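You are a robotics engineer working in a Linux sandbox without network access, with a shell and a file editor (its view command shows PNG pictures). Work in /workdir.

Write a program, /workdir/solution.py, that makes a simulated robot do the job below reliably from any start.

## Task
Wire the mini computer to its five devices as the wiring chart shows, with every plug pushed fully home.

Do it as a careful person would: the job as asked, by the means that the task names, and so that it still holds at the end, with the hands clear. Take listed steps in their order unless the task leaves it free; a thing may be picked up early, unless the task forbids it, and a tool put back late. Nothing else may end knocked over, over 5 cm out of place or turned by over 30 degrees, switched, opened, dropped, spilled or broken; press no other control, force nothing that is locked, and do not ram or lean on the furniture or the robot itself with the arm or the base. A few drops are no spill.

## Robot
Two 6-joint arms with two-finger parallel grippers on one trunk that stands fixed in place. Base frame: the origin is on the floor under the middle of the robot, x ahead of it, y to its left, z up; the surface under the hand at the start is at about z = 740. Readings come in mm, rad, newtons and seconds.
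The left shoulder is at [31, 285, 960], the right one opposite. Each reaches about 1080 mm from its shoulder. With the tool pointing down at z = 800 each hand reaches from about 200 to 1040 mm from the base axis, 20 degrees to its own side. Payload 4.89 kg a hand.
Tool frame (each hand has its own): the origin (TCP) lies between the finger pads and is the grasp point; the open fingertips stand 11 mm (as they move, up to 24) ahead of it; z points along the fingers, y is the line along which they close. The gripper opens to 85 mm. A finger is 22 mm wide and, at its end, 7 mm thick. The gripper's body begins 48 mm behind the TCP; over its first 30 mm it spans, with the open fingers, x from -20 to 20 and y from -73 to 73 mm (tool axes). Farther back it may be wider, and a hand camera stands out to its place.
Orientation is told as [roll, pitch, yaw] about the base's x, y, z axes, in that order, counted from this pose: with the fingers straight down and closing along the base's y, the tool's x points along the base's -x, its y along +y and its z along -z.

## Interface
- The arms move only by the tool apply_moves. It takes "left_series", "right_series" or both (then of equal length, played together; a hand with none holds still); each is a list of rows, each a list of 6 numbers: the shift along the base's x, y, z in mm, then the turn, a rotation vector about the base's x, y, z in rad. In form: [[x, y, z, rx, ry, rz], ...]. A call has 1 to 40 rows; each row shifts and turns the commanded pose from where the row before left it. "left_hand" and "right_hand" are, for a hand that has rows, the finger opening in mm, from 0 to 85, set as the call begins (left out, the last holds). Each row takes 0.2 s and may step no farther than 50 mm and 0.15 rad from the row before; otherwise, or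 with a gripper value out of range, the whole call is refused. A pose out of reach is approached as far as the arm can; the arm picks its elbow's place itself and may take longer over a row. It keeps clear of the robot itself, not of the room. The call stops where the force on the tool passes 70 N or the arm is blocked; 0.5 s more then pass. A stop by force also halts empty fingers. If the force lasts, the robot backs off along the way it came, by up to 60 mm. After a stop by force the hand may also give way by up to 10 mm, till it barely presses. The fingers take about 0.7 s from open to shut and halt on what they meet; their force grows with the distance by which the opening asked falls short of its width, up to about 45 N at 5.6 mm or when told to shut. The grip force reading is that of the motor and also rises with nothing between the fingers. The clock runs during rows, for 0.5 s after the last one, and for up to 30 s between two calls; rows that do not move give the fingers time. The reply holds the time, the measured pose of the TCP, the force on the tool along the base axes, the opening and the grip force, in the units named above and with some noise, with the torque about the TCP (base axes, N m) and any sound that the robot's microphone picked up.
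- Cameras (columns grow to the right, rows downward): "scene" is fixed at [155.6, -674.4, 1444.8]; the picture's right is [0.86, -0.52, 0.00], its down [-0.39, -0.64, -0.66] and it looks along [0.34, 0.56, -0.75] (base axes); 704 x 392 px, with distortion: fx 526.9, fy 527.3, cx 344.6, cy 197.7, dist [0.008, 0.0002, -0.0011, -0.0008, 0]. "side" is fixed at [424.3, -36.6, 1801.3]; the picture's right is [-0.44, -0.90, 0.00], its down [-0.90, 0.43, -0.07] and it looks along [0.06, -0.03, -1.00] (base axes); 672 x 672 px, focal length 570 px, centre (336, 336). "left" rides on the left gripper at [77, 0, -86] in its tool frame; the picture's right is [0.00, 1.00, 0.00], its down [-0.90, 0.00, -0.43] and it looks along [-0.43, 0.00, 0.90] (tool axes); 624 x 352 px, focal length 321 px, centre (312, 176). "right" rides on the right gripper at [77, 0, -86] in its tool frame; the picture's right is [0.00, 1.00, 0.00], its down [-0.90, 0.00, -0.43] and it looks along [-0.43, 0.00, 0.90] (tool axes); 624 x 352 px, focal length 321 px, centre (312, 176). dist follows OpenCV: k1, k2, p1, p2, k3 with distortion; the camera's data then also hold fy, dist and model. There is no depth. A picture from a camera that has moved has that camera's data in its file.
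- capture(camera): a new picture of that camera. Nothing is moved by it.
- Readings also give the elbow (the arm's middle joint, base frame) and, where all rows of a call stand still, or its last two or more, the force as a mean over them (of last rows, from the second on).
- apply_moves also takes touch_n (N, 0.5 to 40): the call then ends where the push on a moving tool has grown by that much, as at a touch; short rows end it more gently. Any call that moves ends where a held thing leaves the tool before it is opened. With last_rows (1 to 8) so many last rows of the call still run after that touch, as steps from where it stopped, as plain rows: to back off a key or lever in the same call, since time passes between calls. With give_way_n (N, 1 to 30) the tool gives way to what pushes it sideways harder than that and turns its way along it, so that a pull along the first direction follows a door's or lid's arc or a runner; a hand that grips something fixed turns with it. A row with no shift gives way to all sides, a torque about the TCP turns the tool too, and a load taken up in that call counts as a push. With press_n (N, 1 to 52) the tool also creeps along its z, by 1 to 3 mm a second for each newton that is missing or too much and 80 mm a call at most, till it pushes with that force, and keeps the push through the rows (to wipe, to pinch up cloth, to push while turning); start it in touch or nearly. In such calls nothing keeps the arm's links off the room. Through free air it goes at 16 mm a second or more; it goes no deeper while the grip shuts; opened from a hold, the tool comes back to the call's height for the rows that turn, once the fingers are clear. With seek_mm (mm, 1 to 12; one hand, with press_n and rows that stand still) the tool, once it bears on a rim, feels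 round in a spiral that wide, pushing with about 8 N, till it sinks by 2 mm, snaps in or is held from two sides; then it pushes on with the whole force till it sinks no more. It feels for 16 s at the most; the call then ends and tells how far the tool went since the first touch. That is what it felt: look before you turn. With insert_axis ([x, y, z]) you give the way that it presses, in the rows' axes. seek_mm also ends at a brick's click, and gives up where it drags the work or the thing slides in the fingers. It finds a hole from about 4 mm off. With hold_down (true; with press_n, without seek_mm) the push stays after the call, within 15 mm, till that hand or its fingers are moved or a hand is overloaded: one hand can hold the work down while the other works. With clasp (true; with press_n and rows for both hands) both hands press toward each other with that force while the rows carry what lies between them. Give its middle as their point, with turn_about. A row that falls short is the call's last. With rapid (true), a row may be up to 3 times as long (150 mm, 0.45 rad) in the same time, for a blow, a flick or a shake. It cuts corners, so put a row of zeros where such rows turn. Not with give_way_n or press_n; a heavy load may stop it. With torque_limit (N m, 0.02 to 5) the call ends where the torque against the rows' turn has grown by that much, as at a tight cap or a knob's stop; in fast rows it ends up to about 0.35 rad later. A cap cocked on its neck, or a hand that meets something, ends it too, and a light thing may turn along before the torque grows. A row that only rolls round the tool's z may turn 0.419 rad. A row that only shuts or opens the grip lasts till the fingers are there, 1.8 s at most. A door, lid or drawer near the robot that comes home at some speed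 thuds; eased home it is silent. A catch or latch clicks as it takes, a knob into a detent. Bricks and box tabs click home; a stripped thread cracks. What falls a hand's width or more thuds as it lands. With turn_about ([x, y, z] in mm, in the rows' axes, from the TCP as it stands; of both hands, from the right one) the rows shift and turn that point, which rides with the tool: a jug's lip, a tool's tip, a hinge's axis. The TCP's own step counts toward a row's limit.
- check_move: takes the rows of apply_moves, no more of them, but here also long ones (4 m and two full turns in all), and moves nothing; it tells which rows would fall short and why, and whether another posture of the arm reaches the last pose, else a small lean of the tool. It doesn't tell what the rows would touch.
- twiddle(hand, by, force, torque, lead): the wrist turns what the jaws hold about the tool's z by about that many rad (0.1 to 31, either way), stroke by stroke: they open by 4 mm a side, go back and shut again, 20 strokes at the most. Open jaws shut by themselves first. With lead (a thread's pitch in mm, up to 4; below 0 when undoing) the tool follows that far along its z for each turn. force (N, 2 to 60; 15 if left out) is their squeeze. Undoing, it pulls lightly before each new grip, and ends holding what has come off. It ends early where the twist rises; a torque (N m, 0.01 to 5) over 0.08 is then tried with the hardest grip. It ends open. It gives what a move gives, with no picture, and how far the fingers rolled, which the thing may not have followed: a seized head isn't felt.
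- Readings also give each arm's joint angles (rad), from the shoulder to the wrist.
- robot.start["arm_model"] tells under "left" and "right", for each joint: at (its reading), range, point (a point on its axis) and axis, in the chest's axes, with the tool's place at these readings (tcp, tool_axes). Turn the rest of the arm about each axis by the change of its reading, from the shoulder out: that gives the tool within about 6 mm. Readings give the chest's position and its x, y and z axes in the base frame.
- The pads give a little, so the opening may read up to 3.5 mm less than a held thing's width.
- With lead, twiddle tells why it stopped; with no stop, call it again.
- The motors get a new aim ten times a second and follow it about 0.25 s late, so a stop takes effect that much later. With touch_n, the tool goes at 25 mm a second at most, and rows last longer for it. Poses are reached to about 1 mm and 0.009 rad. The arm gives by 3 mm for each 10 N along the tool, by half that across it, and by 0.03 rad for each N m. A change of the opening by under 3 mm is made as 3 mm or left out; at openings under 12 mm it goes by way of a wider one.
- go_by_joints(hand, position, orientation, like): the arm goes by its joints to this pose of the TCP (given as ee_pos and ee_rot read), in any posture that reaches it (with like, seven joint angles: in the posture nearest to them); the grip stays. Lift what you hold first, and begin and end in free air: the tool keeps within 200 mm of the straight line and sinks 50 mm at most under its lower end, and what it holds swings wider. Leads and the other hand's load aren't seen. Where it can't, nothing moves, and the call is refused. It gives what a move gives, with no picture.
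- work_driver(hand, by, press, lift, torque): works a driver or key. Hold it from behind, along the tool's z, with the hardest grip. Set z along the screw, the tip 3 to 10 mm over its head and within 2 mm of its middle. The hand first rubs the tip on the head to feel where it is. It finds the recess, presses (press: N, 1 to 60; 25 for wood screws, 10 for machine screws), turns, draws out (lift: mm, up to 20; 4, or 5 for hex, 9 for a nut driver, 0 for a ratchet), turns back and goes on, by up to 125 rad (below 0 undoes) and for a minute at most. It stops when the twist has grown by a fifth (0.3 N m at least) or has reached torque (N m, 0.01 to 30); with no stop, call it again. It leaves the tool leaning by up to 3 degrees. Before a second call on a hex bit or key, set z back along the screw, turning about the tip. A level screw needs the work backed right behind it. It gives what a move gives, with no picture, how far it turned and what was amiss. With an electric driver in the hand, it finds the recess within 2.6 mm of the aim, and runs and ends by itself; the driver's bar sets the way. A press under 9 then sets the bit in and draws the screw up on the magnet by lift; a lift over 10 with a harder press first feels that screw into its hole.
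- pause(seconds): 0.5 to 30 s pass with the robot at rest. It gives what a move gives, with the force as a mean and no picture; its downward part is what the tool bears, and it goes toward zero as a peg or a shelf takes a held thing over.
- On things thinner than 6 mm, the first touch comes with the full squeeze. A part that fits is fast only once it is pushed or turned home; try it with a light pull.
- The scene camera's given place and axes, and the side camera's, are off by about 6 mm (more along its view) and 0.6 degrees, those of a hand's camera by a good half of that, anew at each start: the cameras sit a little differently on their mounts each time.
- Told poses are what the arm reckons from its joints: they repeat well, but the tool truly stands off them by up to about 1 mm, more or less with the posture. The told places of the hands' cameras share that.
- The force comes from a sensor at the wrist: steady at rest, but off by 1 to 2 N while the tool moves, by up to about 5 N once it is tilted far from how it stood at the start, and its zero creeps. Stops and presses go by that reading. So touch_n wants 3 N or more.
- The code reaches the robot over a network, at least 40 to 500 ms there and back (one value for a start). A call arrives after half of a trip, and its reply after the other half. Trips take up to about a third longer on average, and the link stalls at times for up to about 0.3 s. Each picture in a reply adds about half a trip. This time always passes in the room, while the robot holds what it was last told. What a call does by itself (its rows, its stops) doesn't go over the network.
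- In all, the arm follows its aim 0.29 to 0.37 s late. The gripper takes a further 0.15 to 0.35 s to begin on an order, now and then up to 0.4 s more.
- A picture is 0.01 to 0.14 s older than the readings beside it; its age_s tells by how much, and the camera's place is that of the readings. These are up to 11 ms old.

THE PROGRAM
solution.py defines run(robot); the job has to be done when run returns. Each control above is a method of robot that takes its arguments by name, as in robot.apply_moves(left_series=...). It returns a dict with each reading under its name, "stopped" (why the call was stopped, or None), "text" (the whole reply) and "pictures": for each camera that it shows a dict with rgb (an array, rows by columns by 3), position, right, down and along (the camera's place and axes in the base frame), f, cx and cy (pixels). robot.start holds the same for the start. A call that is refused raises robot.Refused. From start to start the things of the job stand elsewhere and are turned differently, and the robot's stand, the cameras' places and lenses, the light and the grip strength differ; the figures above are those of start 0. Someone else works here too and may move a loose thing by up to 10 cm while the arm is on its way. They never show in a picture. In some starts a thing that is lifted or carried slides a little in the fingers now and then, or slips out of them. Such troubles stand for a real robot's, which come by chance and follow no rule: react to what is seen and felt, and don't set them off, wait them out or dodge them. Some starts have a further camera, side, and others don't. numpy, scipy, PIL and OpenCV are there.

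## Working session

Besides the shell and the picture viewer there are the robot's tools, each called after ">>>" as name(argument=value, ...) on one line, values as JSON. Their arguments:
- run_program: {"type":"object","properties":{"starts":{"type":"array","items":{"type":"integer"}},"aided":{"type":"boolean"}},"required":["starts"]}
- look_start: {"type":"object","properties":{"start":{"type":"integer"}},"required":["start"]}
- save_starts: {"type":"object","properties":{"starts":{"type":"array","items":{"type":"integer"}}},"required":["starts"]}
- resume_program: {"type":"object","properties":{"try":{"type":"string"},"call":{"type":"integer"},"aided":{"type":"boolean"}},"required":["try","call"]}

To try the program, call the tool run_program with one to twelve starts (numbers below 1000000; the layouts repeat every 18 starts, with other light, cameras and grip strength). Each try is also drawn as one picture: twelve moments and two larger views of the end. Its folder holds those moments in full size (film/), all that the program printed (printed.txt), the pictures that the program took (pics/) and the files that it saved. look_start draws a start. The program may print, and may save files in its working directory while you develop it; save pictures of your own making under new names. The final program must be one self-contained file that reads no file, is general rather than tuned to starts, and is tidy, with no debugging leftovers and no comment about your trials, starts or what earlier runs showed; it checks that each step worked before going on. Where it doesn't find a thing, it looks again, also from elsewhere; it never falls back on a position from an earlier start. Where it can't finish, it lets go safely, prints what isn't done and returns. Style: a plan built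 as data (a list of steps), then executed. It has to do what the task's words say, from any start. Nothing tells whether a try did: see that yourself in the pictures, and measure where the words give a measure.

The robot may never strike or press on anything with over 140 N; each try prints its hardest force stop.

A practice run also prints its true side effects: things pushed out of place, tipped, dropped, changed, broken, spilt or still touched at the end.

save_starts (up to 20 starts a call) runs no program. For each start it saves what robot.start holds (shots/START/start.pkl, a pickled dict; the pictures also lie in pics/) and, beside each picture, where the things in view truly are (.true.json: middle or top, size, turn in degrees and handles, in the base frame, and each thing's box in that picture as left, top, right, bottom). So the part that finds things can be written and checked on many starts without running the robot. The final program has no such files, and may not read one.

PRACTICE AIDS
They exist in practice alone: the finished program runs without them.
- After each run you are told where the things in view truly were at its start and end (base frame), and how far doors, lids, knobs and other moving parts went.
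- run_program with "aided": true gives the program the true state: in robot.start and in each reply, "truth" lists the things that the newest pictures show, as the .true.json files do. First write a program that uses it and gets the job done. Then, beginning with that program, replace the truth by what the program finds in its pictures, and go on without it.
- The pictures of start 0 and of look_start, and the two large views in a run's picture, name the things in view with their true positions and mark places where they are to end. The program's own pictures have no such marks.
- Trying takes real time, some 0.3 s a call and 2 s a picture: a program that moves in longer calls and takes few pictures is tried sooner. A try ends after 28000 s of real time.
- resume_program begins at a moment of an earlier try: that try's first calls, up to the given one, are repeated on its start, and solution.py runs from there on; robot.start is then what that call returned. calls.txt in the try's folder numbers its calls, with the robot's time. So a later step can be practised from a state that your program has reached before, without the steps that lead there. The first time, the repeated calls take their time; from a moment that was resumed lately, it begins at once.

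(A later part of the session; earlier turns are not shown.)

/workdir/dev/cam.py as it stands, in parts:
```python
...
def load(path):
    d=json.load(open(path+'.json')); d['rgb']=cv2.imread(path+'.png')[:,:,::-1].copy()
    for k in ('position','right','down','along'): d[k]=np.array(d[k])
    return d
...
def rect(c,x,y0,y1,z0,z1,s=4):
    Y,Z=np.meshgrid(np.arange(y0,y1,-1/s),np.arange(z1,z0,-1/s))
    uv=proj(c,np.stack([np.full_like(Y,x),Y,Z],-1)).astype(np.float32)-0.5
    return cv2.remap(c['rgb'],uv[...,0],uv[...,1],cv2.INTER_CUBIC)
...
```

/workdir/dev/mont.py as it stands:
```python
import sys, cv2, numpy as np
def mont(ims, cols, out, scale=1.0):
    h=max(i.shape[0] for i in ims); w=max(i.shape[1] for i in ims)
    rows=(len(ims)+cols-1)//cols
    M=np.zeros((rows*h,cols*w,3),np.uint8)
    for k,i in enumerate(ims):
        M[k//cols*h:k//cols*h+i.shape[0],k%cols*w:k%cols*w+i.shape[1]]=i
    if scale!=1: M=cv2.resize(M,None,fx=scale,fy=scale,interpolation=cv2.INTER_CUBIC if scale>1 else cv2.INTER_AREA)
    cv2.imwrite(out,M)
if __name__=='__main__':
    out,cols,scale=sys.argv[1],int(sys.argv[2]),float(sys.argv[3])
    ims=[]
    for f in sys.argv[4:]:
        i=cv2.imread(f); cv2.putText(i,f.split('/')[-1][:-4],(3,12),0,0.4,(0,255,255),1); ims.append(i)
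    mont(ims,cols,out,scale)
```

View /workdir/tmp/m.png

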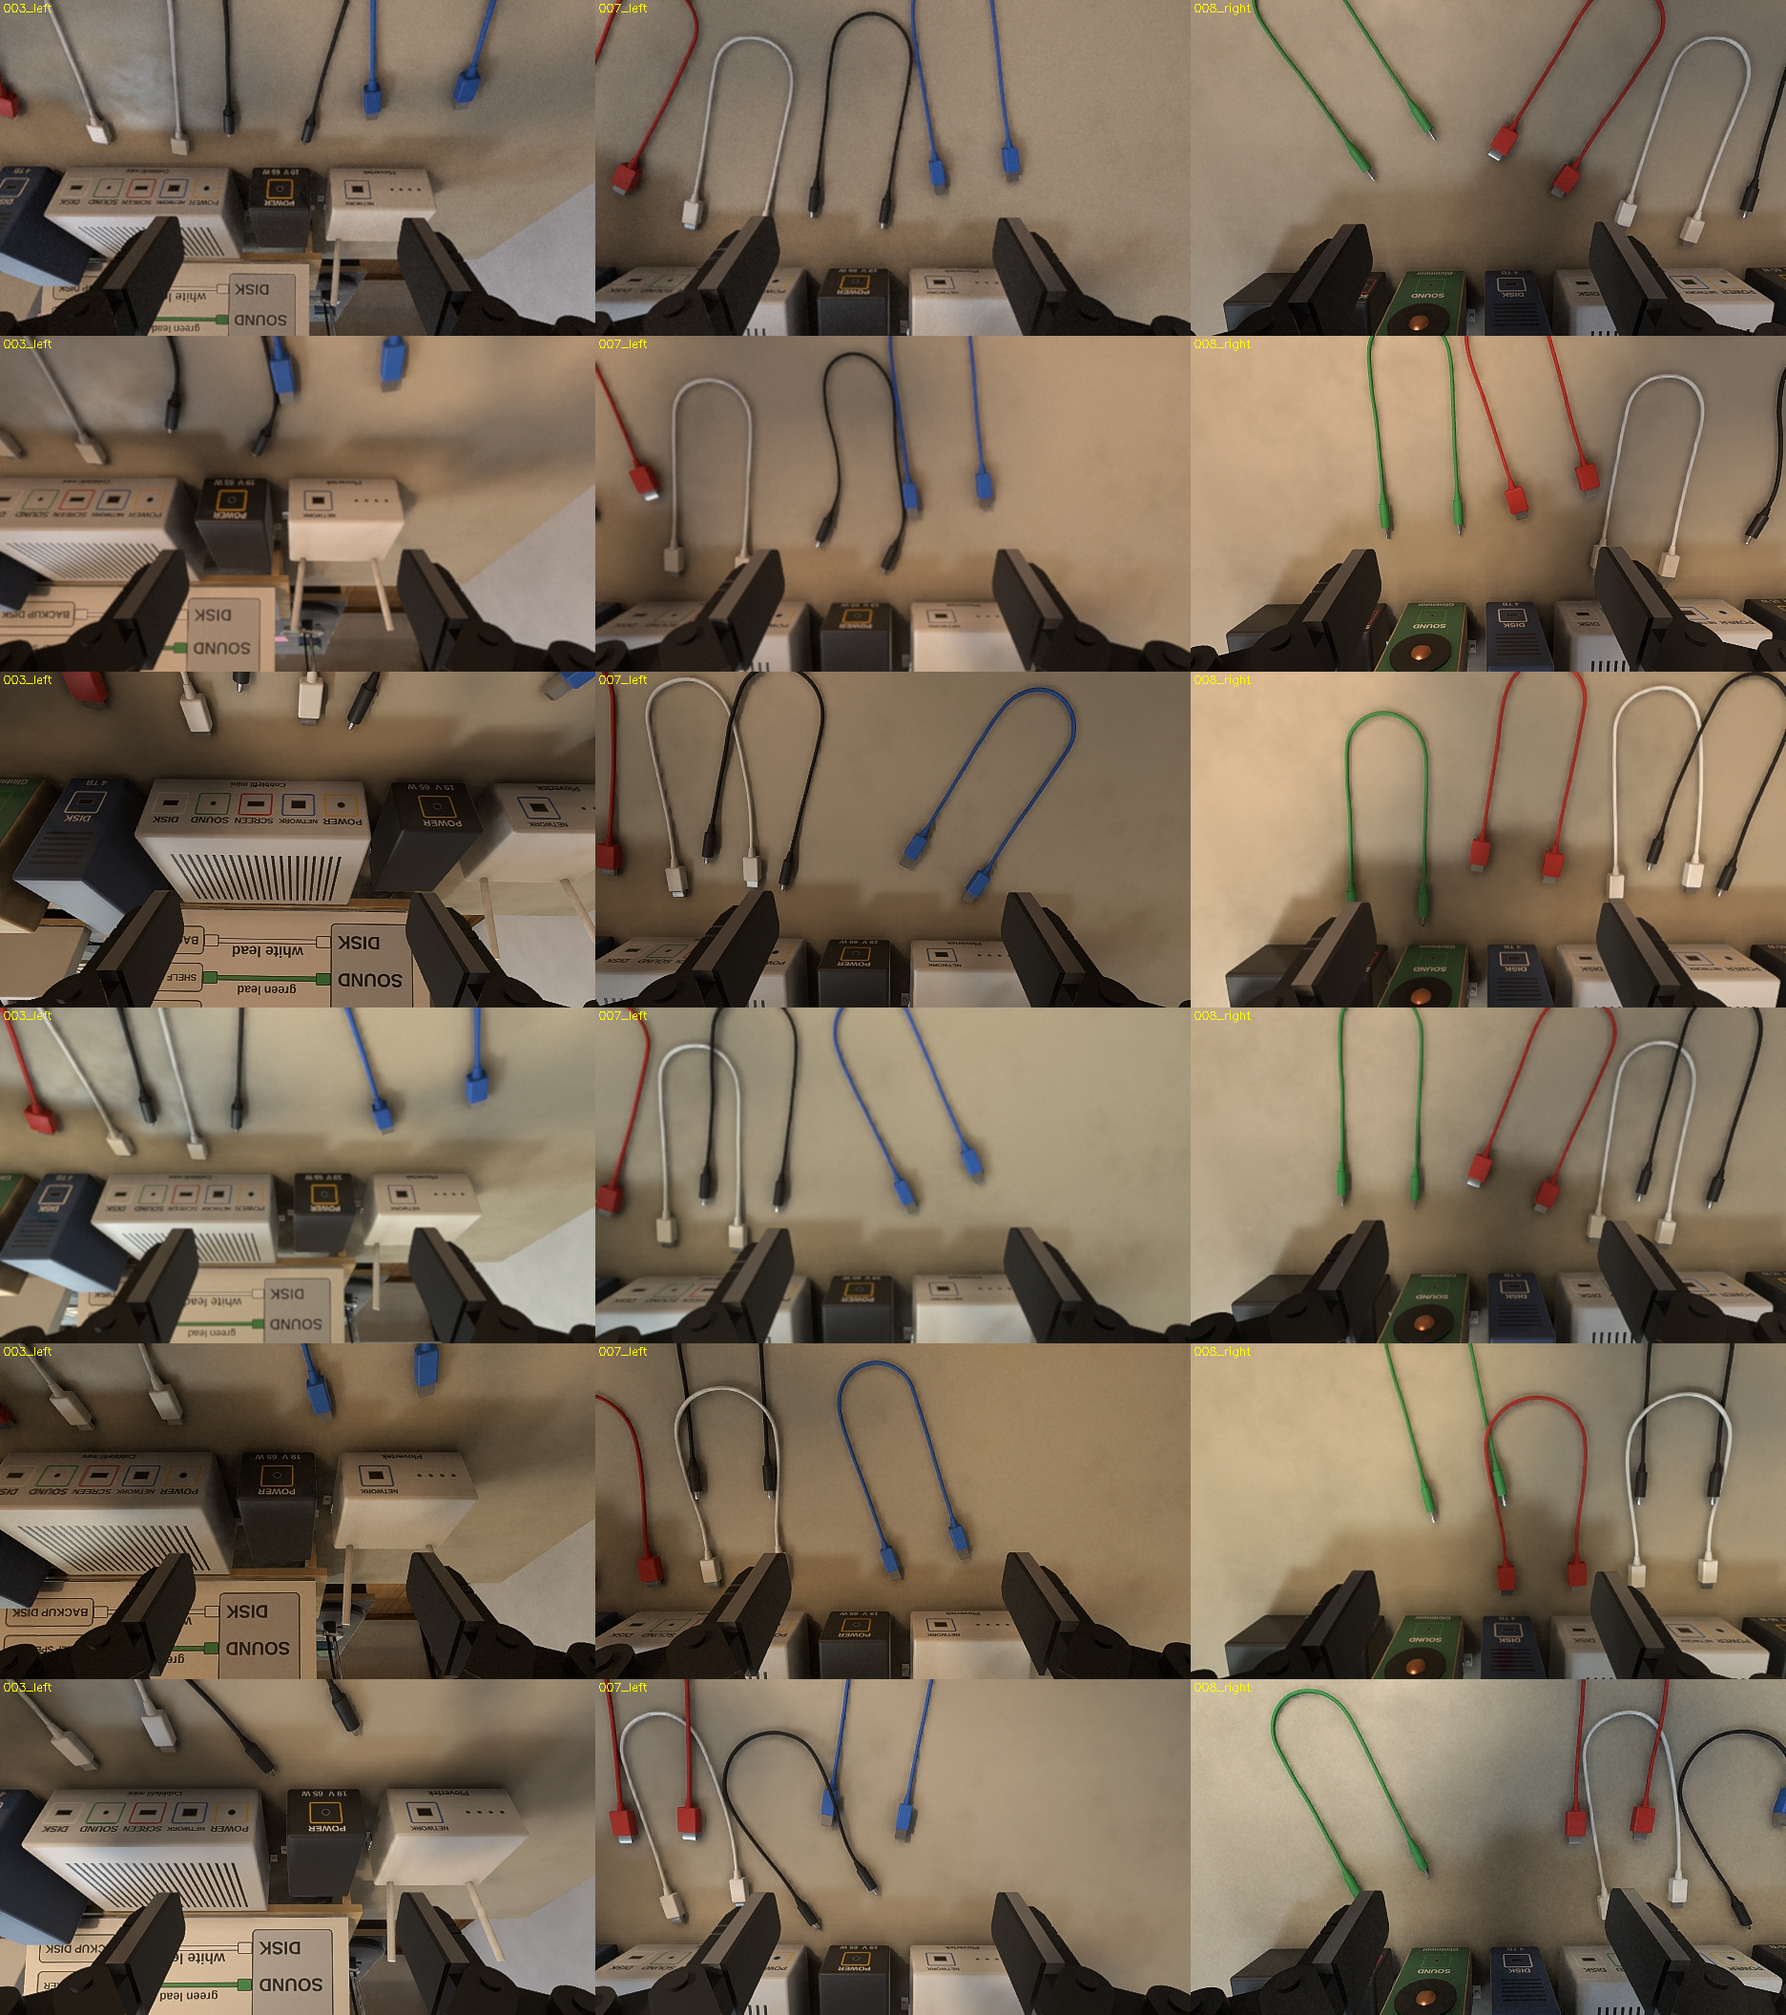

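```bash
cd /workdir; cat > tmp/a.py <<'EOF'
import sys,pickle; sys.path.insert(0,'dev')
from cam import *; from mont import mont
for s in range(18):
    d=pickle.load(open(f'shots/{s}/start.pkl','rb'))
    assert all('dist' not in d['pictures'][h] and d['pictures'][h]['f']==320.9 for h in ('left','right'))
ims=[]
for s,fx,cy in [(18,654,-60),(19,604,-110),(20,554,90),(21,654,-10),(22,553,-55),(23,554,-10)]:
    L=pickle.load(open(f'runs/007_start{s}/log.pkl','rb'))
    dev=[r['pictures'][c] for t,c,r in L if t=='dev']; cal=[r['pictures'][c] for t,c,r in L if t=='cal']
    a=rect(dev[0],fx,cy+300,cy+130,745,805,2.5); b=rect(cal[1],fx,cy+105,cy-105,745,805,2.5); c=rect(dev[1],fx,cy-125,cy-285,745,805,2.5); d=rect(dev[2],fx,cy-220,cy-400,745,805,2.5)
    ims.append(np.hstack([a,b,c,d])[:,:,::-1])
mont(ims,1,'tmp/m.png')
EOF
python3 tmp/a.py
```

```text
(no output)
```

View /workdir/tmp/m.png

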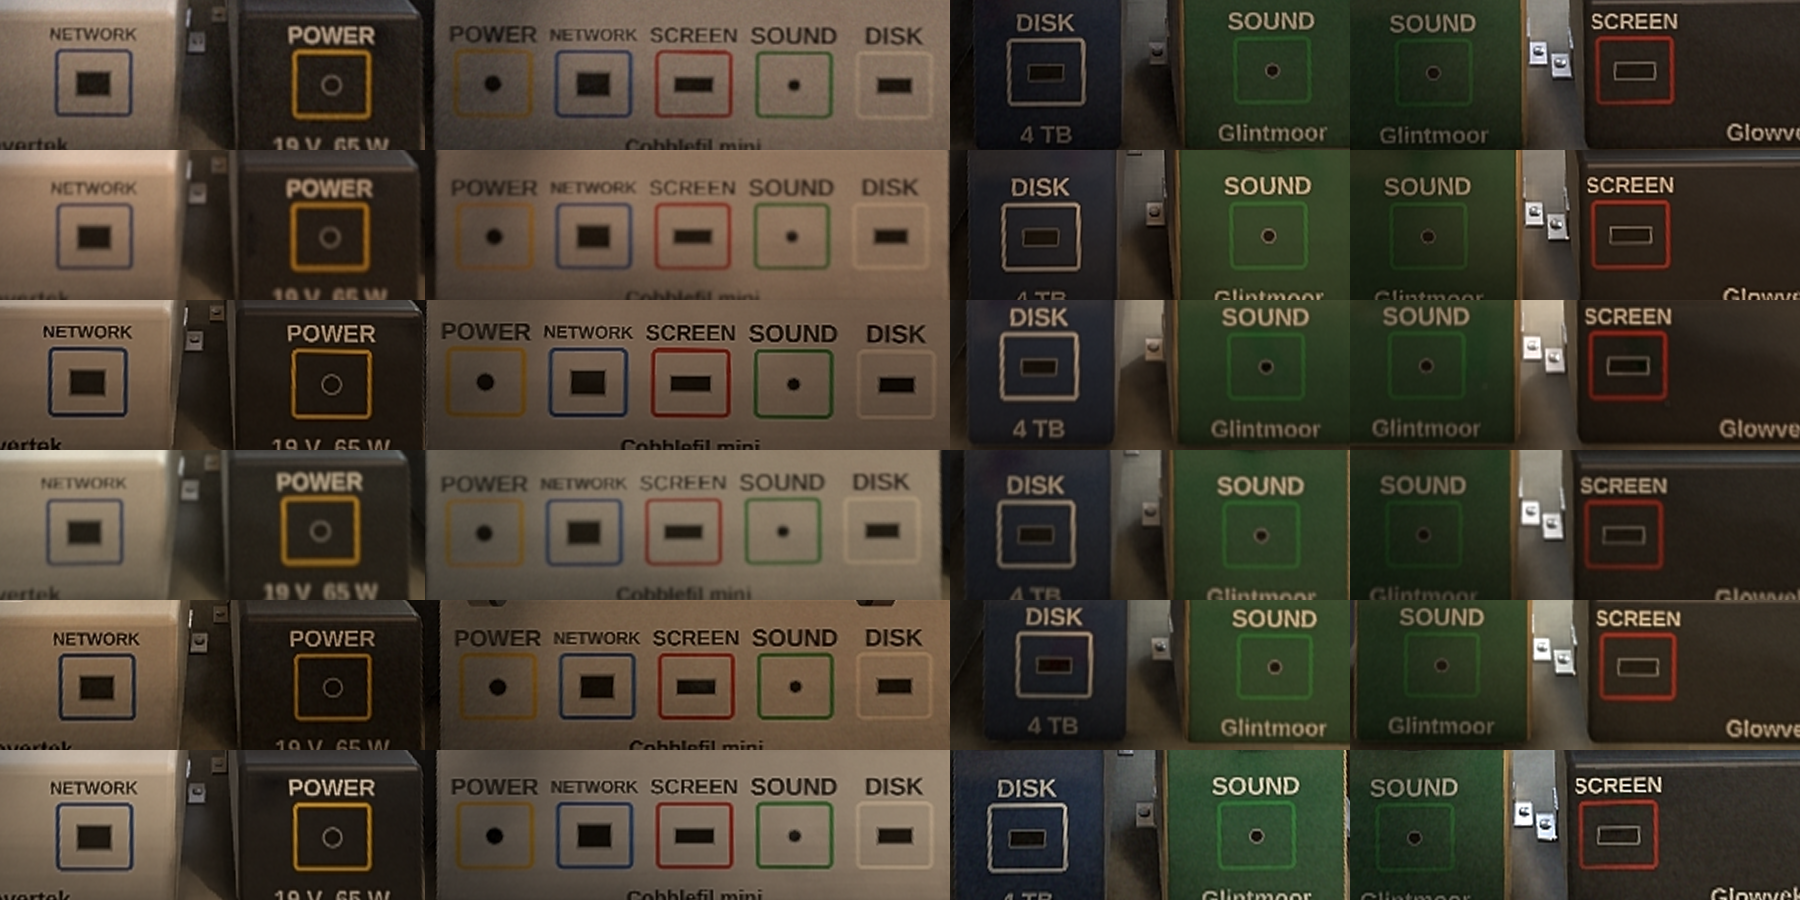

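```bash
cd /workdir; mkdir -p src; cat > src/a_head.py <<'EOF'
"""Wire the mini computer to its five devices.

Lengths are in mm, angles in rad, forces in N; places are in the base frame.
The hand cameras find the sockets and are calibrated on them. Then the plan's
steps are carried out: each finds a plug, picks it up and pushes it home.
"""
from dataclasses import dataclass, field

import cv2
import numpy as np
from scipy.optimize import least_squares
from scipy.spatial.transform import Rotation

deg = np.radians
UP = np.array([0.0, 0.0, 1.0])
HANDS = ("left", "right")
SIDE = {"left": 1, "right": -1}


# ---------------------------------------------------------------- the things

@dataclass(frozen=True)
class Lead:
    """One line of the wiring chart, with the shape of its plugs and sockets."""
    colour: str
    port: str
    device: str
    hand: str
    width: float      # of the plug's body
    height: float
    round: bool
    pin: float        # length of the metal tip
    hole: tuple       # width and height of the socket
    frame: tuple      # colour of the frame printed round both sockets
    case: tuple       # colour of the device's front
    tall: bool        # the device, or its neighbour, rises far above the socket

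    def __repr__(self):
        return self.colour


WHITE_CASE, BLACK_CASE = (225, 225, 222), (48, 48, 50)
CHART = (
    Lead("black", "POWER", "power supply", "left", 12, 12, True, 10, (6.5, 6.5), (235, 170, 45), BLACK_CASE, False),
    Lead("blue", "NETWORK", "router", "left", 15, 13, False, 13, (13, 9), (55, 100, 185), WHITE_CASE, False),
    Lead("red", "SCREEN", "screen", "right", 21, 12, False, 9, (15.3, 5.6), (195, 55, 50), BLACK_CASE, True),
    Lead("green", "SOUND", "speaker", "right", 11, 11, True, 14, (4.6, 4.6), (55, 155, 75), (62, 115, 68), True),
    Lead("white", "DISK", "disk", "right", 17, 11, False, 9, (13.2, 5.6), (250, 250, 250), (48, 64, 108), True),
)
COMPUTER = "computer"
PORT_PITCH = 40.0         # the computer's sockets stand in the chart's order, left to right
FRAME = (30.0, 26.0)
SOCKET_HEIGHT = 34.0      # above the table
TABLE_GUESS = 740.0
BODY, RELIEF, CORD = 28.0, 10.0, 4.0   # lengths of a plug's body and strain relief; the cord's thickness


def heading(yaw):
    return np.array([np.cos(yaw), np.sin(yaw), 0.0])


def leftward(yaw):
    return np.array([-np.sin(yaw), np.cos(yaw), 0.0])


def wrap(angle):
    return (angle + np.pi) % (2 * np.pi) - np.pi


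# ---------------------------------------------------------------- pictures

class View:
    """A hand camera's picture. mount corrects the camera's told place and turn, in its own axes."""

    def __init__(self, picture, mount=np.zeros(6)):
        self.picture = picture
        told = np.array([picture[k] for k in ("right", "down", "along")], float)
        self.position = np.array(picture["position"], float) + mount[:3] @ told
        self.axes = Rotation.from_rotvec(mount[3:]).as_matrix() @ told
        self.focal = np.array([picture["f"], picture.get("fy", picture["f"])])
        self.centre = np.array([picture["cx"], picture["cy"]]) - 0.5
        self.size = np.array(picture["rgb"].shape[1::-1])

    def project(self, points):
        local = (np.asarray(points) - self.position) @ self.axes.T
        return local[..., :2] / np.maximum(local[..., 2:], 1.0) * self.focal + self.centre

    def ray(self, pixel):
        return np.append((np.asarray(pixel) - self.centre) / self.focal, 1.0) @ self.axes

    def sample(self, points, image=None):
        """The picture's values at a grid of points in the room."""
        pixels = self.project(points).astype(np.float32)
        image = self.picture["rgb"] if image is None else image
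        return cv2.remap(image, pixels[..., 0], pixels[..., 1], cv2.INTER_LINEAR, borderMode=cv2.BORDER_REPLICATE)

    def shows(self, points, margin=2):
        pixels = self.project(points)
        return np.all((pixels > margin) & (pixels < self.size - margin), axis=-1)


def logs(rgb):
    """Logarithms of the colours: in these, light and colour cast are only offsets."""
    return np.log(np.asarray(rgb, np.float32) + 8)


def ticks(half, scale):
    count = int(round(half * scale))
    return np.arange(-count, count + 1) / scale


def grid(centre, across, down, half_width, half_height, scale):
    """Points of a flat patch, as rows and columns, at scale points a millimetre."""
    u, v = np.meshgrid(ticks(half_width, scale), ticks(half_height, scale))
    return centre + u[..., None] * across + v[..., None] * down


def peak(score):
    """The highest value of a map and its offset (column, row) from the map's middle, to a part of a cell."""
    row, column = np.unravel_index(np.argmax(score), score.shape)
    offset = []
    for line, at in ((score[row], column), (score[:, column], row)):
        fraction = 0.0
        if 0 < at < len(line) - 1:
            fraction = 0.5 * (line[at + 1] - line[at - 1]) / max(2 * line[at] - line[at - 1] - line[at + 1], 1e-9)
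        offset.append(at + fraction - (len(line) - 1) / 2)
    return float(score[row, column]), np.array(offset)


def box_distance(u, v, width, height, radius):
    """Signed distance from the outline of a rounded rectangle."""
    a, b = np.abs(u) - width / 2 + radius, np.abs(v) - height / 2 + radius
    return np.hypot(np.maximum(a, 0), np.maximum(b, 0)) + np.minimum(np.maximum(a, b), 0) - radius


# ---------------------------------------------------------------- finding the sockets

def port_offset(lead):
    """How far to the left of the computer's middle the lead's socket lies."""
    return ((len(CHART) - 1) / 2 - CHART.index(lead)) * PORT_PITCH


def draw_front(case, sockets, scale, blur):
    """How a front with these sockets, given as (lead, offset to the left), looks."""
    fine = 4
    half_width = max(abs(offset) for _, offset in sockets) + FRAME[0] / 2 + 2
    u, v = np.meshgrid(ticks(half_width, fine), ticks(FRAME[1] / 2 + 2, fine))
    image = np.zeros(u.shape + (3,), np.float32) + case
    for lead, offset in sockets:
        image[np.abs(box_distance(u + offset, v, *FRAME, 2.0)) < 0.75] = lead.frame
        hole = box_distance(u + offset, v, *lead.hole, lead.hole[0] / 2 if lead.round else 0.1)
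        image[hole < 0.7] = 150
        image[hole < 0] = 42
    step = int(fine / scale)
    return logs(cv2.GaussianBlur(image, (0, 0), blur * fine)[::step, ::step])


def match_front(view, pattern, centre, yaw, reach, scale):
    """Scores for a pattern lying on the upright plane through centre, within reach (sideways, up) of it."""
    half = (np.array(pattern.shape[1::-1]) - 1) / 2 / scale + reach
    points = grid(centre, -leftward(yaw), -UP, *half, scale)
    score = cv2.matchTemplate(logs(view.sample(points)), pattern, cv2.TM_CCOEFF_NORMED)
    seen = cv2.erode(view.shows(points).astype(np.uint8), np.ones(pattern.shape[:2], np.uint8), anchor=(0, 0))
    score, offset = peak(np.nan_to_num(score) * seen[:score.shape[0], :score.shape[1]])
    return score, centre - (leftward(yaw) * offset[0] + UP * offset[1]) / scale


def find_computer(view):
    """Score, middle and heading of the computer's row of sockets, searched at all distances ahead."""
    pattern = draw_front(WHITE_CASE, [(lead, port_offset(lead)) for lead in CHART], 1, 1.2)

    def best(centres, yaws, reach):
        return max((match_front(view, pattern, centre, yaw, reach, 1) + (yaw,) for centre in centres for yaw in yaws),
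                   key=lambda found: found[0])

    below = np.append(view.position[:2], TABLE_GUESS + SOCKET_HEIGHT)
    _, centre, yaw = best([below + [x, 0, 0] for x in range(120, 520, 10)], deg([-24, -16, -8, 0, 8, 16, 24]), (300, 12))
    for step, turn in ((5, deg(3)), (2, deg(1))):
        score, centre, yaw = best([centre + heading(yaw) * step * k for k in range(-3, 4)],
                                  yaw + turn * np.arange(-2, 3), (16, 16))
    return score, centre, yaw


def find_socket(view, lead, device, centre, yaw, reach):
    """Score and place of one socket near centre."""
    scale = 2
    pattern = draw_front(WHITE_CASE if device == COMPUTER else lead.case, [(lead, 0)], scale, 0.7)
    return match_front(view, pattern, centre, yaw, reach, scale)
EOF
cat > tmp/a.py <<'EOF'
import sys,pickle,time; sys.path.insert(0,'src')
from a_head import *
np.set_printoptions(precision=1,suppress=True)
off={'black':169,'blue':265,'red':-330,'green':-250,'white':-157}
for s,fx,cy in [(18,654,-60),(19,604,-110),(20,554,90),(21,654,-10),(22,553,-55),(23,554,-10)]:
    L=pickle.load(open(f'runs/007_start{s}/log.pkl','rb'))
    for t,c,r in L:
        v=View(r['pictures'][c])
        if t=='row':
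            t0=time.time(); sc,p,yaw=find_computer(v); print(s,c,'row',round(sc,2),p-[fx,cy,774],round(np.degrees(yaw),1),round(time.time()-t0,1))
        if t=='cal':
            print('   cal',[round(find_socket(v,l,COMPUTER,np.array([fx,cy+port_offset(l),774]),0,(10,10))[0],2) for l in CHART])
        if t=='dev':
            o=[]
            for l in CHART:
                sc,p=find_socket(v,l,l.device,np.array([fx,cy,774]),0,(450,10)); o.append((l,round(sc,2),int(p[1]-cy-off[l.colour])))
            print('   dev',o)
EOF
python3 tmp/a.py
```

```text
18 left row 0.96 [ 3.2 -3.9 -5.8] -1.0 3.7
18 right row 0.89 [-1.4 -4.3  2.5] 1.0 3.6
   cal [0.9, 0.95, 0.94, 0.88, 0.98]
   cal [0.9, 0.93, 0.94, 0.92, 0.98]
   cal [0.86, 0.97, 0.97, 0.91, 0.97]
   cal [0.89, 0.96, 0.92, 0.89, 0.96]
   dev [(black, 0.85, -1), (blue, 0.97, -227), (red, 0.57, 497), (green, 0.31, 417), (white, 0.73, 324)]
   cal [0.82, 0.91, 0.9, 0.82, 0.95]
   cal [0.91, 0.93, 0.92, 0.92, 0.97]
   cal [0.93, 0.94, 0.94, 0.91, 0.97]
   cal [0.94, 0.93, 0.93, 0.84, 0.96]
   dev [(black, 0.63, -332), (blue, 0.78, -347), (red, 0.8, -4), (green, 0.74, -3), (white, 0.84, -6)]
   dev [(black, 0.63, -331), (blue, 0.34, -425), (red, 0.77, -3), (green, 0.45, -3), (white, 0.86, -5)]
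19 left row 0.41 [ 41.4 -18.6 -23.1] 20.0 3.5
19 right row 0.89 [ 0.3 -2.5 -2.8] 1.0 3.6
   cal [0.89, 0.96, 0.93, 0.87, 0.98]
   cal [0.89, 0.94, 0.94, 0.88, 0.98]
   cal [0.84, 0.97, 0.95, 0.86, 0.96]
   cal [0.9, 0.95, 0.93, 0.84, 0.96]
   dev [(black, 0.84, 0), (blue, 0.97, -225), (red, 0.56, 498), (green, 0.31, 418), (white, 0.7, 325)]
   cal [0.86, 0.93, 0.91, 0.89, 0.95]
   cal [0.94, 0.93, 0.93, 0.9, 0.96]
   cal [0.93, 0.93, 0.92, 0.91, 0.97]
   cal [0.93, 0.92, 0.92, 0.89, 0.97]
   dev [(black, 0.62, -330), (blue, 0.77, -345), (red, 0.78, -3), (green, 0.72, -2), (white, 0.83, -4)]
   dev [(black, 0.62, -329), (blue, 0.34, -423), (red, 0.77, -2), (green, 0.44, -1), (white, 0.86, -3)]
20 left row 0.78 [-2.8 -1.2 -1.2] -1.0 3.7
20 right row 0.29 [  -5.8 -355.6  -17. ] -1.0 3.6
   cal [0.93, 0.91, 0.91, 0.92, 0.96]
   cal [0.91, 0.89, 0.9, 0.89, 0.96]
   cal [0.89, 0.92, 0.92, 0.89, 0.96]
   cal [0.92, 0.92, 0.91, 0.88, 0.96]
   dev [(black, 0.75, -1), (blue, 0.92, -231), (red, 0.53, 497), (green, 0.27, 591), (white, 0.69, 324)]
   cal [0.83, 0.95, 0.94, 0.86, 0.97]
   cal [0.91, 0.92, 0.94, 0.82, 0.96]
   cal [0.9, 0.96, 0.96, 0.91, 0.97]
   cal [0.91, 0.95, 0.92, 0.83, 0.95]
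   dev [(black, 0.69, -329), (blue, 0.77, -345), (red, 0.76, -2), (green, 0.7, -1), (white, 0.94, -3)]
   dev [(black, 0.66, -329), (blue, 0.35, -422), (red, 0.86, -1), (green, 0.65, 0), (white, 0.91, -3)]
21 left row 0.95 [ 2.2  1.2 -3.7] 0.0 3.8
21 right row 0.95 [ 1.9 -0.8 -3.5] 0.0 3.8
   cal [0.89, 0.97, 0.95, 0.91, 0.98]
   cal [0.91, 0.95, 0.93, 0.89, 0.98]
   cal [0.86, 0.96, 0.94, 0.83, 0.96]
   cal [0.91, 0.96, 0.92, 0.83, 0.96]
   dev [(black, 0.87, 3), (blue, 0.97, -221), (red, 0.58, 502), (green, 0.3, 422), (white, 0.73, 329)]
   cal [0.79, 0.96, 0.95, 0.89, 0.95]
   cal [0.91, 0.95, 0.95, 0.87, 0.97]
   cal [0.91, 0.96, 0.95, 0.87, 0.97]
   cal [0.92, 0.96, 0.93, 0.89, 0.96]
   dev [(black, 0.68, -328), (blue, 0.77, -344), (red, 0.88, 0), (green, 0.79, 0), (white, 0.91, -2)]
   dev [(black, 0.65, -329), (blue, 0.32, -427), (red, 0.85, 0), (green, 0.51, 0), (white, 0.88, -3)]
22 left row 0.36 [249.4 241.7  18.7] 10.0 3.7
22 right row 0.87 [ 2.3 -5.6  4.1] -1.0 3.8
   cal [0.92, 0.9, 0.87, 0.86, 0.97]
   cal [0.88, 0.9, 0.84, 0.84, 0.96]
   cal [0.86, 0.91, 0.88, 0.81, 0.95]
   cal [0.89, 0.93, 0.89, 0.86, 0.95]
   dev [(black, 0.71, -1), (blue, 0.88, -226), (red, 0.49, 497), (green, 0.29, 585), (white, 0.64, 324)]
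   cal [0.86, 0.92, 0.91, 0.79, 0.93]
   cal [0.89, 0.93, 0.87, 0.81, 0.95]
   cal [0.9, 0.94, 0.91, 0.83, 0.96]
   cal [0.88, 0.92, 0.88, 0.74, 0.95]
   dev [(black, 0.56, -335), (blue, 0.78, -352), (red, 0.79, -3), (green, 0.74, -4), (white, 0.81, -9)]
   dev [(black, 0.59, -337), (blue, 0.33, -431), (red, 0.79, -5), (green, 0.43, -6), (white, 0.81, -11)]
23 left row 0.86 [-3.1 -2.  -1.4] 0.0 3.4
23 right row 0.85 [-3.1  3.9 -2.9] 1.0 3.5
   cal [0.91, 0.93, 0.89, 0.85, 0.97]
   cal [0.92, 0.95, 0.92, 0.88, 0.97]
   cal [0.92, 0.95, 0.94, 0.89, 0.98]
   cal [0.92, 0.94, 0.93, 0.89, 0.97]
   dev [(black, 0.75, -1), (blue, 0.93, -228), (red, 0.52, 497), (green, 0.28, 587), (white, 0.65, 324)]
   cal [0.88, 0.91, 0.92, 0.9, 0.94]
   cal [0.94, 0.91, 0.91, 0.87, 0.94]
   cal [0.93, 0.92, 0.89, 0.86, 0.96]
   cal [0.92, 0.93, 0.9, 0.89, 0.96]
   dev [(black, 0.61, -324), (blue, 0.76, -338), (red, 0.79, 1), (green, 0.71, 2), (white, 0.84, 1)]
   dev [(black, 0.59, -322), (blue, 0.36, -416), (red, 0.77, 2), (green, 0.49, 4), (white, 0.84, 3)]
```

```bash
cd /workdir; python3 - <<'EOF'
s=open('src/a_head.py').read()
s=s.replace("""    return logs(cv2.GaussianBlur(image, (0, 0), blur * fine)[::step, ::step])
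""","""    return detail(cv2.GaussianBlur(image, (0, 0), blur * fine)[::step, ::step], scale)
""")
s=s.replace("""def draw_front(""",'''def detail(rgb, scale):
    """What is left of a patch without its shading."""
    image = logs(rgb)
    return image - cv2.GaussianBlur(image, (0, 0), 4 * scale)


def draw_front(''')
s=s.replace("cv2.matchTemplate(logs(view.sample(points)), pattern","cv2.matchTemplate(detail(view.sample(points), scale), pattern")
open('src/a_head.py','w').write(s)
EOF
cat > tmp/a.py <<'EOF'
import sys,pickle,time; sys.path.insert(0,'src')
from a_head import *
np.set_printoptions(precision=2,suppress=True,linewidth=200)
off={'black':169,'blue':265,'red':-330,'green':-250,'white':-157}
for s,fx,cy in [(18,654,-60),(19,604,-110),(20,554,90),(21,654,-10),(22,553,-55),(23,554,-10)]:
    L=pickle.load(open(f'runs/007_start{s}/log.pkl','rb'))
    for h in HANDS:
        obs=[];scs=[]
        pics=[r['pictures'][c] for t,c,r in L if c==h and t in('cal','dev')]
        devs=[l for l in CHART if l.hand==h]
        for k,p in enumerate(pics):
            v=View(p)
            for l in CHART:
                sc,q=find_socket(v,l,COMPUTER,np.array([fx,cy+port_offset(l),774]),0,(10,10))
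                if sc>0.6: obs.append((k,l,COMPUTER,v.project(q)))
            for l in devs:
                sc,q=find_socket(v,l,l.device,np.array([fx,cy+off[l.colour],774]),0,(12,10)); scs.append((l,round(sc,2)))
                if sc>0.5: obs.append((k,l,l.device,v.project(q)))
        def res(x):
            vs=[View(p,x[:6]) for p in pics]; r=[]
            for k,l,d,px in obs:
                P=x[6:9]+leftward(x[9])*port_offset(l) if d==COMPUTER else x[10+3*devs.index(l):][:3]
                r+=list((vs[k].project(P)-px)/0.5)
            return np.r_[r,x[:3]/3,x[3:6]/0.005]
        x0=np.r_[np.zeros(6),fx,cy,774,0,np.concatenate([[fx,cy+off[l.colour],774] for l in devs])]
        o=least_squares(res,x0,x_scale=np.r_[1,1,1,.005,.005,.005,1,1,1,.005,np.ones(3*len(devs))],loss='soft_l1')
        x=o.x; sd=np.sqrt(np.diag(np.linalg.inv(o.jac.T@o.jac)))
        print(s,h,'mount',x[:3],np.degrees(x[3:6]),'comp',x[6:9]-[fx,cy,774],round(np.degrees(x[9]),2),'rms px',round(np.std(o.fun[:-6])*.5,2),len(obs),'sd',sd[:3],sd[6:9])
        print('     ',[(l,x[10+3*i:13+3*i]-x[6:9]) for i,l in enumerate(devs)], [a for a in scs if a[1]>0.3 and a[0].colour=='green'])
EOF
python3 tmp/a.py | sed 's/array//g'
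```

```text
18 left mount [2.93 0.88 0.79] [-0.04  0.15  0.21] comp [ 0.33  0.06 -2.  ] -0.05 rms px 0.06 27 sd [0.58 0.85 0.41] [0.19 0.28 0.56]
      [(black, ([  0.18, 169.96,   0.1 ])), (blue, ([ -0.19, 264.8 ,   0.45]))] []
18 right mount [ 2.15 -0.28  2.86] [-0.06 -0.41 -0.42] comp [0.99 0.26 1.21] 0.01 rms px 0.12 30 sd [0.63 0.98 0.42] [0.19 0.29 0.58]
      [(red, ([   0.38, -330.12,   -0.21])), (green, ([  -0.15, -249.98,   -0.05])), (white, ([   0.23, -159.99,   -0.13]))] [(green, 0.42), (green, 0.7), (green, 0.64)]
19 left mount [ 1.85  2.17 -2.83] [0.09 0.02 0.01] comp [ 0.44 -0.14 -0.84] 0.04 rms px 0.09 27 sd [0.59 0.91 0.43] [0.2  0.28 0.59]
      [(black, ([ -0.18, 169.86,   0.1 ])), (blue, ([ -0.62, 264.55,   0.4 ]))] []
19 right mount [-0.23  2.98  0.74] [ 0.1  -0.28 -0.43] comp [ 0.85 -0.83  0.71] -0.18 rms px 0.19 30 sd [0.64 1.07 0.44] [0.2  0.29 0.61]
      [(red, ([  -0.7 , -329.84,   -0.13])), (green, ([  -0.63, -249.9 ,   -0.14])), (white, ([  -0.23, -159.99,   -0.01]))] [(green, 0.48), (green, 0.71), (green, 0.68)]
20 left mount [0.76 1.05 5.78] [ 0.11 -0.02  0.37] comp [ 1.04 -0.44 -1.02] -0.01 rms px 0.17 27 sd [0.56 0.87 0.42] [0.21 0.28 0.57]
      [(black, ([ -0.03, 170.07,   0.01])), (blue, ([  0.39, 265.24,  -0.3 ]))] []
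20 right mount [ 0.31 -2.14  4.56] [-0.28 -0.24  0.1 ] comp [-0.07  0.26  0.3 ] 0.06 rms px 0.14 30 sd [0.59 1.14 0.44] [0.19 0.29 0.61]
      [(red, ([   0.57, -329.74,    0.28])), (green, ([   0.2 , -249.79,    0.24])), (white, ([   0.25, -159.92,    0.24]))] [(green, 0.31), (green, 0.75), (green, 0.73)]
21 left mount [-3.1  -1.2  -1.25] [ 0.43 -0.06 -0.36] comp [ 0.36 -1.24 -1.41] -0.09 rms px 0.19 27 sd [0.61 1.01 0.45] [0.2  0.28 0.62]
      [(black, ([  0.15, 170.06,   0.2 ])), (blue, ([  0.28, 265.09,   0.05]))] []
21 right mount [-3.84  1.8  -1.1 ] [ 0.14 -0.41  0.08] comp [ 0.56 -1.67 -0.21] -0.15 rms px 0.19 30 sd [0.67 1.13 0.45] [0.2  0.33 0.62]
      [(red, ([  -0.29, -329.87,   -0.04])), (green, ([  -0.21, -249.79,   -0.15])), (white, ([  -0.1 , -159.98,    0.25]))] [(green, 0.35), (green, 0.7), (green, 0.66)]
22 left mount [-0.62  4.   -0.87] [-0.1   0.08 -0.01] comp [ 2.66 -4.16 -0.91] 0.08 rms px 0.13 27 sd [0.6  0.93 0.44] [0.2  0.29 0.59]
      [(black, ([  0.13, 169.9 ,  -0.35])), (blue, ([ -0.43, 264.83,   0.05]))] []
22 right mount [ 1.76 -2.51 -1.14] [-0.2   0.21  0.36] comp [ 0.56 -4.94  0.45] 0.0 rms px 0.11 30 sd [0.62 1.1  0.44] [0.19 0.28 0.6 ]
      [(red, ([   0.48, -330.  ,   -0.3 ])), (green, ([   0.15, -249.94,   -0.17])), (white, ([   0.28, -159.93,   -0.08]))] [(green, 0.34), (green, 0.65), (green, 0.61)]
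23 left mount [ 2.12  2.18 -0.78] [ 0.12 -0.23  0.07] comp [ 0.73  0.27 -0.66] 0.07 rms px 0.15 27 sd [0.61 0.92 0.43] [0.21 0.3  0.59]
      [(black, ([ -0.02, 170.  ,  -0.16])), (blue, ([  0.19, 265.2 ,  -0.49]))] []
23 right mount [-2.93  4.21  3.05] [-0.1   0.04 -0.48] comp [1.28 0.4  0.19] 0.04 rms px 0.11 30 sd [0.59 1.05 0.42] [0.19 0.28 0.59]
      [(red, ([   0.44, -330.2 ,    0.01])), (green, ([  -0.09, -250.09,    0.12])), (white, ([   0.27, -160.01,    0.  ]))] [(green, 0.44), (green, 0.7), (green, 0.65)]
```

```bash
cd /workdir; cat > tmp/a.py <<'EOF'
import sys,pickle,time,json,glob; sys.path.insert(0,'src'); sys.path.insert(0,'dev')
from a_head import *
np.set_printoptions(precision=2,suppress=True,linewidth=200)
items=[]
for s in range(18,24):
    L=pickle.load(open(f'runs/007_start{s}/log.pkl','rb'))
    for t,c,r in L:
        if t in('survey','row'): items.append((r['pictures'][c],r['truth']))
for s in range(18):
    d=pickle.load(open(f'shots/{s}/start.pkl','rb'))
    for h in HANDS: items.append((d['pictures'][h],json.load(open(f'shots/{s}/pics/000_{h}.true.json'))['things']))
S={}
for p,T in items:
    v=View(p)
    for t in T:
        if 'plug' not in t['name']: continue
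        c=np.array(t['centre']); yaw=deg(t['yaw']+90); col=t['name'].split()[0]
        px=v.project(c)
        if px[1]>215 or px[1]<15 or px[0]<25 or px[0]>600: continue
        P=logs(v.sample(grid(c+[0,0,3],heading(yaw),leftward(yaw),30,30,1)))
        bg=np.median(P.reshape(-1,3),0)
        B=cv2.blur(P-bg,(12,4))[22:39,24:37].reshape(-1,3)
        key={'white':B.sum(1),'black':-B.sum(1),'red':B[:,0]-B[:,1],'green':B[:,1]-B[:,0],'blue':B[:,2]-B[:,0]}[col]
        S.setdefault(col,[]).append(np.r_[B[np.argmax(key)],bg])
for col,a in S.items():
    a=np.array(a); f=np.c_[a[:,:3].mean(1),a[:,2]-a[:,0],a[:,1]-(a[:,0]+a[:,2])/2]
    print(col,len(a),'d',np.median(a[:,:3],0)); 
    for n,k in zip(('lum','b-r','g-rb'),f.T): print('    ',n,np.percentile(k,[0,5,50,95,100]))
a=np.vstack([np.array(a) for a in S.values()])[:,3:]
print('bg',[np.percentile(k,[0,5,50,95,100]) for k in (a.mean(1),a[:,2]-a[:,0],a[:,1]-(a[:,0]+a[:,2])/2)])
EOF
python3 tmp/a.py
```

```text
blue 33 d [-0.96 -0.34  0.29]
     lum [-0.42 -0.41 -0.33 -0.2  -0.12]
     b-r [1.09 1.14 1.25 1.35 1.35]
     g-rb [-0.06 -0.05 -0.02  0.    0.04]
black 60 d [-1.2  -1.2  -1.13]
     lum [-1.52 -1.48 -1.19 -0.9  -0.66]
     b-r [-0.03 -0.02  0.08  0.2   0.26]
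     g-rb [-0.05 -0.04 -0.02 -0.01  0.  ]
white 68 d [0.41 0.48 0.6 ]
     lum [0.41 0.42 0.5  0.73 0.91]
     b-r [0.11 0.12 0.21 0.32 0.36]
     g-rb [-0.05 -0.04 -0.03 -0.01 -0.01]
red 38 d [ 0.16 -0.74 -0.7 ]
     lum [-1.01 -0.87 -0.42 -0.22 -0.2 ]
     b-r [-1.03 -1.02 -0.85 -0.64 -0.39]
     g-rb [-0.53 -0.51 -0.46 -0.4  -0.36]
green 33 d [-0.84 -0.09 -0.46]
     lum [-0.91 -0.79 -0.45 -0.26 -0.23]
     b-r [0.17 0.24 0.37 0.43 0.46]
     g-rb [0.49 0.5  0.57 0.61 0.63]
bg [array([3.96, 4.25, 4.68, 4.97, 5.1 ]), array([-0.62, -0.54, -0.4 , -0.22, -0.14]), array([-0.06, -0.03,  0.03,  0.07,  0.1 ])]
```

```bash
cd /workdir; cat > src/b_plugs.py <<'EOF'


# ---------------------------------------------------------------- finding the plugs

def ramp(values, low, high):
    return np.clip((values - low) / (high - low), 0, 1)


def colour_maps(view, table):
    """For each lead's colour, how surely each pixel has it, judged against the table round it."""
    rgb = np.ascontiguousarray(view.picture["rgb"])
    window = int(30 * view.focal[0] / (view.position[2] - table)) * 2 + 1
    change = logs(cv2.GaussianBlur(rgb.astype(np.float32), (0, 0), 0.6)) - logs(cv2.medianBlur(rgb, min(window, 151)))
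    r, g, b = np.moveaxis(change, 2, 0)
    light, bluer, greener = (r + g + b) / 3, b - r, g - (r + b) / 2
    maps = {"blue": ramp(bluer, 0.5, 0.85) * ramp(-greener, -0.3, -0.2),
            "green": ramp(greener, 0.16, 0.36),
            "red": ramp(-greener, 0.13, 0.3)}
    grey = 1 - np.maximum.reduce(list(maps.values()))
    maps["black"] = grey * ramp(-light + 1.5 * np.clip(bluer, -0.1, 0.1), 0.45, 0.9)
    maps["white"] = grey * ramp(light + np.clip(bluer, -0.2, 0.2), 0.22, 0.48)
    return maps


@dataclass
class Plug:
    """A plug lying on the table: the middle of its body and the way its tip points."""
    lead: Lead
    centre: np.ndarray
    yaw: float
    score: float

    def at(self, along, aside=0.0):
        return self.centre + heading(self.yaw) * along + leftward(self.yaw) * aside


def plug_outline(lead, u, v, slant, tail=10.0):
    """Signed distances from a lying plug's body and tail, as seen along slant (run per rise, in its own axes)."""
    body = np.full(u.shape, np.inf)
    for share in np.linspace(-0.9, 0.9, 7):
        rise = share * lead.height / 2
        width = lead.width * (np.sqrt(1 - share ** 2) if lead.round else 1)
        body = np.minimum(body, box_distance(u - rise * slant[0], v - rise * slant[1], BODY, width, 1.0))
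    behind = -u - BODY / 2
    radius = np.interp(behind, [0, RELIEF, RELIEF + 1], [3.8, 2.8, CORD / 2]) * np.hypot(1, slant[1])
    return body, np.maximum.reduce([np.abs(v) - radius, -behind, behind - RELIEF - tail])


def plug_pattern(lead, slant, scale):
    """Weights that sum to about 1 on a plug of the lead's colour and stay small on a cord or a broad patch."""
    u, v = np.meshgrid(ticks(36, scale), ticks(24, scale))
    body, tail = plug_outline(lead, u, v, slant)
    inside = ramp(-body, -0.5, 1.0)
    trailing = ramp(-tail, -0.5, 0.5) * (body > 1)
    around = ramp(body, 0.0, 1.5) * (body < 5) * (tail > 1.5)
    ahead = (u > 0) & (body > 2) & (np.abs(v) < 3.5)
    return sum(weight * part / part.sum() for weight, part in
               ((0.75, inside), (0.25, trailing), (-0.55, around), (-0.15, ahead))).astype(np.float32)


def fit_plug(view, evidence, lead, centre, yaws, reach, scale):
    """The best place and heading for a plug within reach of centre."""
    sight = view.position - centre
    fits = []
    for yaw in yaws:
        slant = -np.array([sight @ heading(yaw), sight @ leftward(yaw)]) / sight[2]
        patch = view.sample(grid(centre, heading(yaw), leftward(yaw), 36 + reach, 24 + reach, scale), evidence)
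        score, offset = peak(cv2.matchTemplate(patch, plug_pattern(lead, slant, scale), cv2.TM_CCORR))
        fits.append(Plug(lead, centre + (heading(yaw) * offset[0] + leftward(yaw) * offset[1]) / scale, yaw, score))
    return max(fits, key=lambda plug: plug.score)


def find_plugs(view, evidence, lead, middle, half_size):
    """All that looks like a plug of this lead on the table round middle, the likeliest first."""
    points = grid(middle, heading(0), leftward(0), *half_size, 1)
    blobs = cv2.GaussianBlur(view.sample(points, evidence) * view.shows(points), (0, 0), 4)
    found = []
    for _ in range(8):
        row, column = np.unravel_index(np.argmax(blobs), blobs.shape)
        if blobs[row, column] < 0.4:
            break
        plug = fit_plug(view, evidence, lead, points[row, column], deg(np.arange(-180, 180, 12)), 12, 1)
        plug = fit_plug(view, evidence, lead, plug.centre, plug.yaw + deg(np.arange(-8, 9, 1.0)), 3, 2)
        cv2.circle(blobs, (int(column), int(row)), 15, 0, -1)
        found.append(plug)
    distinct = []
    for plug in sorted(found, key=lambda plug: -plug.score):
        if all(np.linalg.norm(plug.centre - other.centre) > 16 for other in distinct):
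            distinct.append(plug)
    return distinct
EOF
cat > dev/testplug.py <<'EOF'
import sys,pickle,time,json,glob; sys.path.insert(0,'dev')
exec(open('src/a_head.py').read()+open('src/b_plugs.py').read())
from mont import mont
np.set_printoptions(precision=1,suppress=True,linewidth=200)
ims=[]
for s,fx in zip(range(18,24),(654,604,554,654,554,554)):
    L=pickle.load(open(f'runs/007_start{s}/log.pkl','rb'))
    for t,c,r in L:
        if t!='survey': continue
        v=View(r['pictures'][c]); t0=time.time(); M=colour_maps(v,740)
        vis=np.zeros((352,624,3),np.float32)
        for k,col in dict(red=(0,0,255),green=(0,255,0),blue=(255,80,0),white=(255,255,255),black=(160,0,160)).items():
            M[k][222:]=0; vis+=M[k][...,None]*col
        ims.append(np.clip(vis,0,255).astype(np.uint8)[:230])
        out=[]
        for l in CHART:
            for p in find_plugs(v,M[l.colour],l,np.array([fx-170,v.position[1],740+l.height/2]),(165,400)):
                if p.score<0.3: continue
                T=[t for t in r['truth'] if t['name'].startswith(l.colour) and 'plug' in t['name']]
                e=[(p.centre-(np.array(t['centre'])+heading(deg(t['yaw']+90))*(5-l.pin/2)),np.degrees(wrap(p.yaw-deg(t['yaw']+90)))) for t in T]
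                e=min(e,key=lambda e:np.linalg.norm(e[0])) if e else (np.ones(3)*99,0)
                out.append(f"{l}:{p.score:.2f}"+(f"({np.linalg.norm(e[0][:2]):.0f},{e[1]:.0f})" if np.linalg.norm(e[0])<12 else ' FALSE'))
        print(s,c,round(time.time()-t0,1),' '.join(out))
mont(ims,3,'tmp/m.png')
EOF
python3 dev/testplug.py
```

```text
18 left 2.2 black:0.89(2,1) black:0.73 FALSE black:0.69 FALSE black:0.42 FALSE blue:0.88(1,2) blue:0.86(2,1) red:0.91(2,-2) red:0.50 FALSE red:0.36 FALSE red:0.33 FALSE white:0.40(8,-10)
18 right 2.5 black:0.92(3,1) black:0.63 FALSE black:0.42 FALSE black:0.41 FALSE black:0.38 FALSE black:0.38 FALSE red:0.95(4,1) red:0.93(4,1) red:0.37 FALSE green:0.94(7,0) green:0.94(6,0) green:0.47 FALSE green:0.43 FALSE white:0.48 FALSE
19 left 1.8 black:0.90(3,0) black:0.73 FALSE black:0.50 FALSE black:0.45 FALSE black:0.43 FALSE blue:0.88(3,-1) blue:0.82(3,1) blue:0.38 FALSE red:0.82(4,-2)
19 right 2.4 black:0.84(6,1) black:0.76 FALSE black:0.47 FALSE black:0.38 FALSE black:0.38 FALSE red:0.94(4,1) red:0.91(4,2) green:0.95(3,0) green:0.94(3,0) green:0.72 FALSE
20 left 2.5 black:0.84(3,-2) black:0.83(2,2) black:0.71 FALSE black:0.56 FALSE blue:0.91(1,1) blue:0.57(10,1) red:0.92(6,-2) red:0.31 FALSE white:0.66(6,-5) white:0.48(9,-9)
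20 right 2.1 black:0.90(5,1) black:0.77(4,1) black:0.54 FALSE black:0.39 FALSE red:0.94(4,0) red:0.93(5,1) green:0.49 FALSE green:0.48 FALSE white:0.72(4,2) white:0.46 FALSE
21 left 1.9 black:0.89(4,0) black:0.89(6,2) black:0.71 FALSE black:0.70 FALSE blue:0.84(2,1) blue:0.83(2,-1) red:0.86(3,-2) red:0.36 FALSE
21 right 2.4 black:0.89(5,0) black:0.87(3,0) black:0.38 FALSE red:0.91(2,0) red:0.90(3,0) green:0.94(4,-2) green:0.92(3,-1) green:0.55 FALSE green:0.41 FALSE white:0.30 FALSE
22 left 2.0 black:0.89(4,0) black:0.81(5,1) black:0.54 FALSE black:0.54 FALSE blue:0.89(3,1) blue:0.49 FALSE red:0.34 FALSE red:0.31 FALSE
22 right 1.7 black:0.93(5,0) black:0.87(5,0) black:0.45 FALSE black:0.42 FALSE black:0.41 FALSE red:0.31 FALSE green:0.96(3,-1) green:0.92(3,-1) green:0.71 FALSE
23 left 2.5 black:0.90(4,0) black:0.62 FALSE black:0.49 FALSE black:0.36 FALSE blue:0.91(3,1) blue:0.75(5,-1) red:0.92(3,-1) red:0.91(4,-1) white:0.39 FALSE
23 right 2.4 black:0.70 FALSE black:0.46 FALSE black:0.44 FALSE blue:0.78 FALSE red:0.94(6,1) red:0.93(7,1) red:0.30 FALSE green:0.94(4,0) green:0.81(10,-1) green:0.55 FALSE green:0.42 FALSE green:0.41 FALSE white:0.52 FALSE
```

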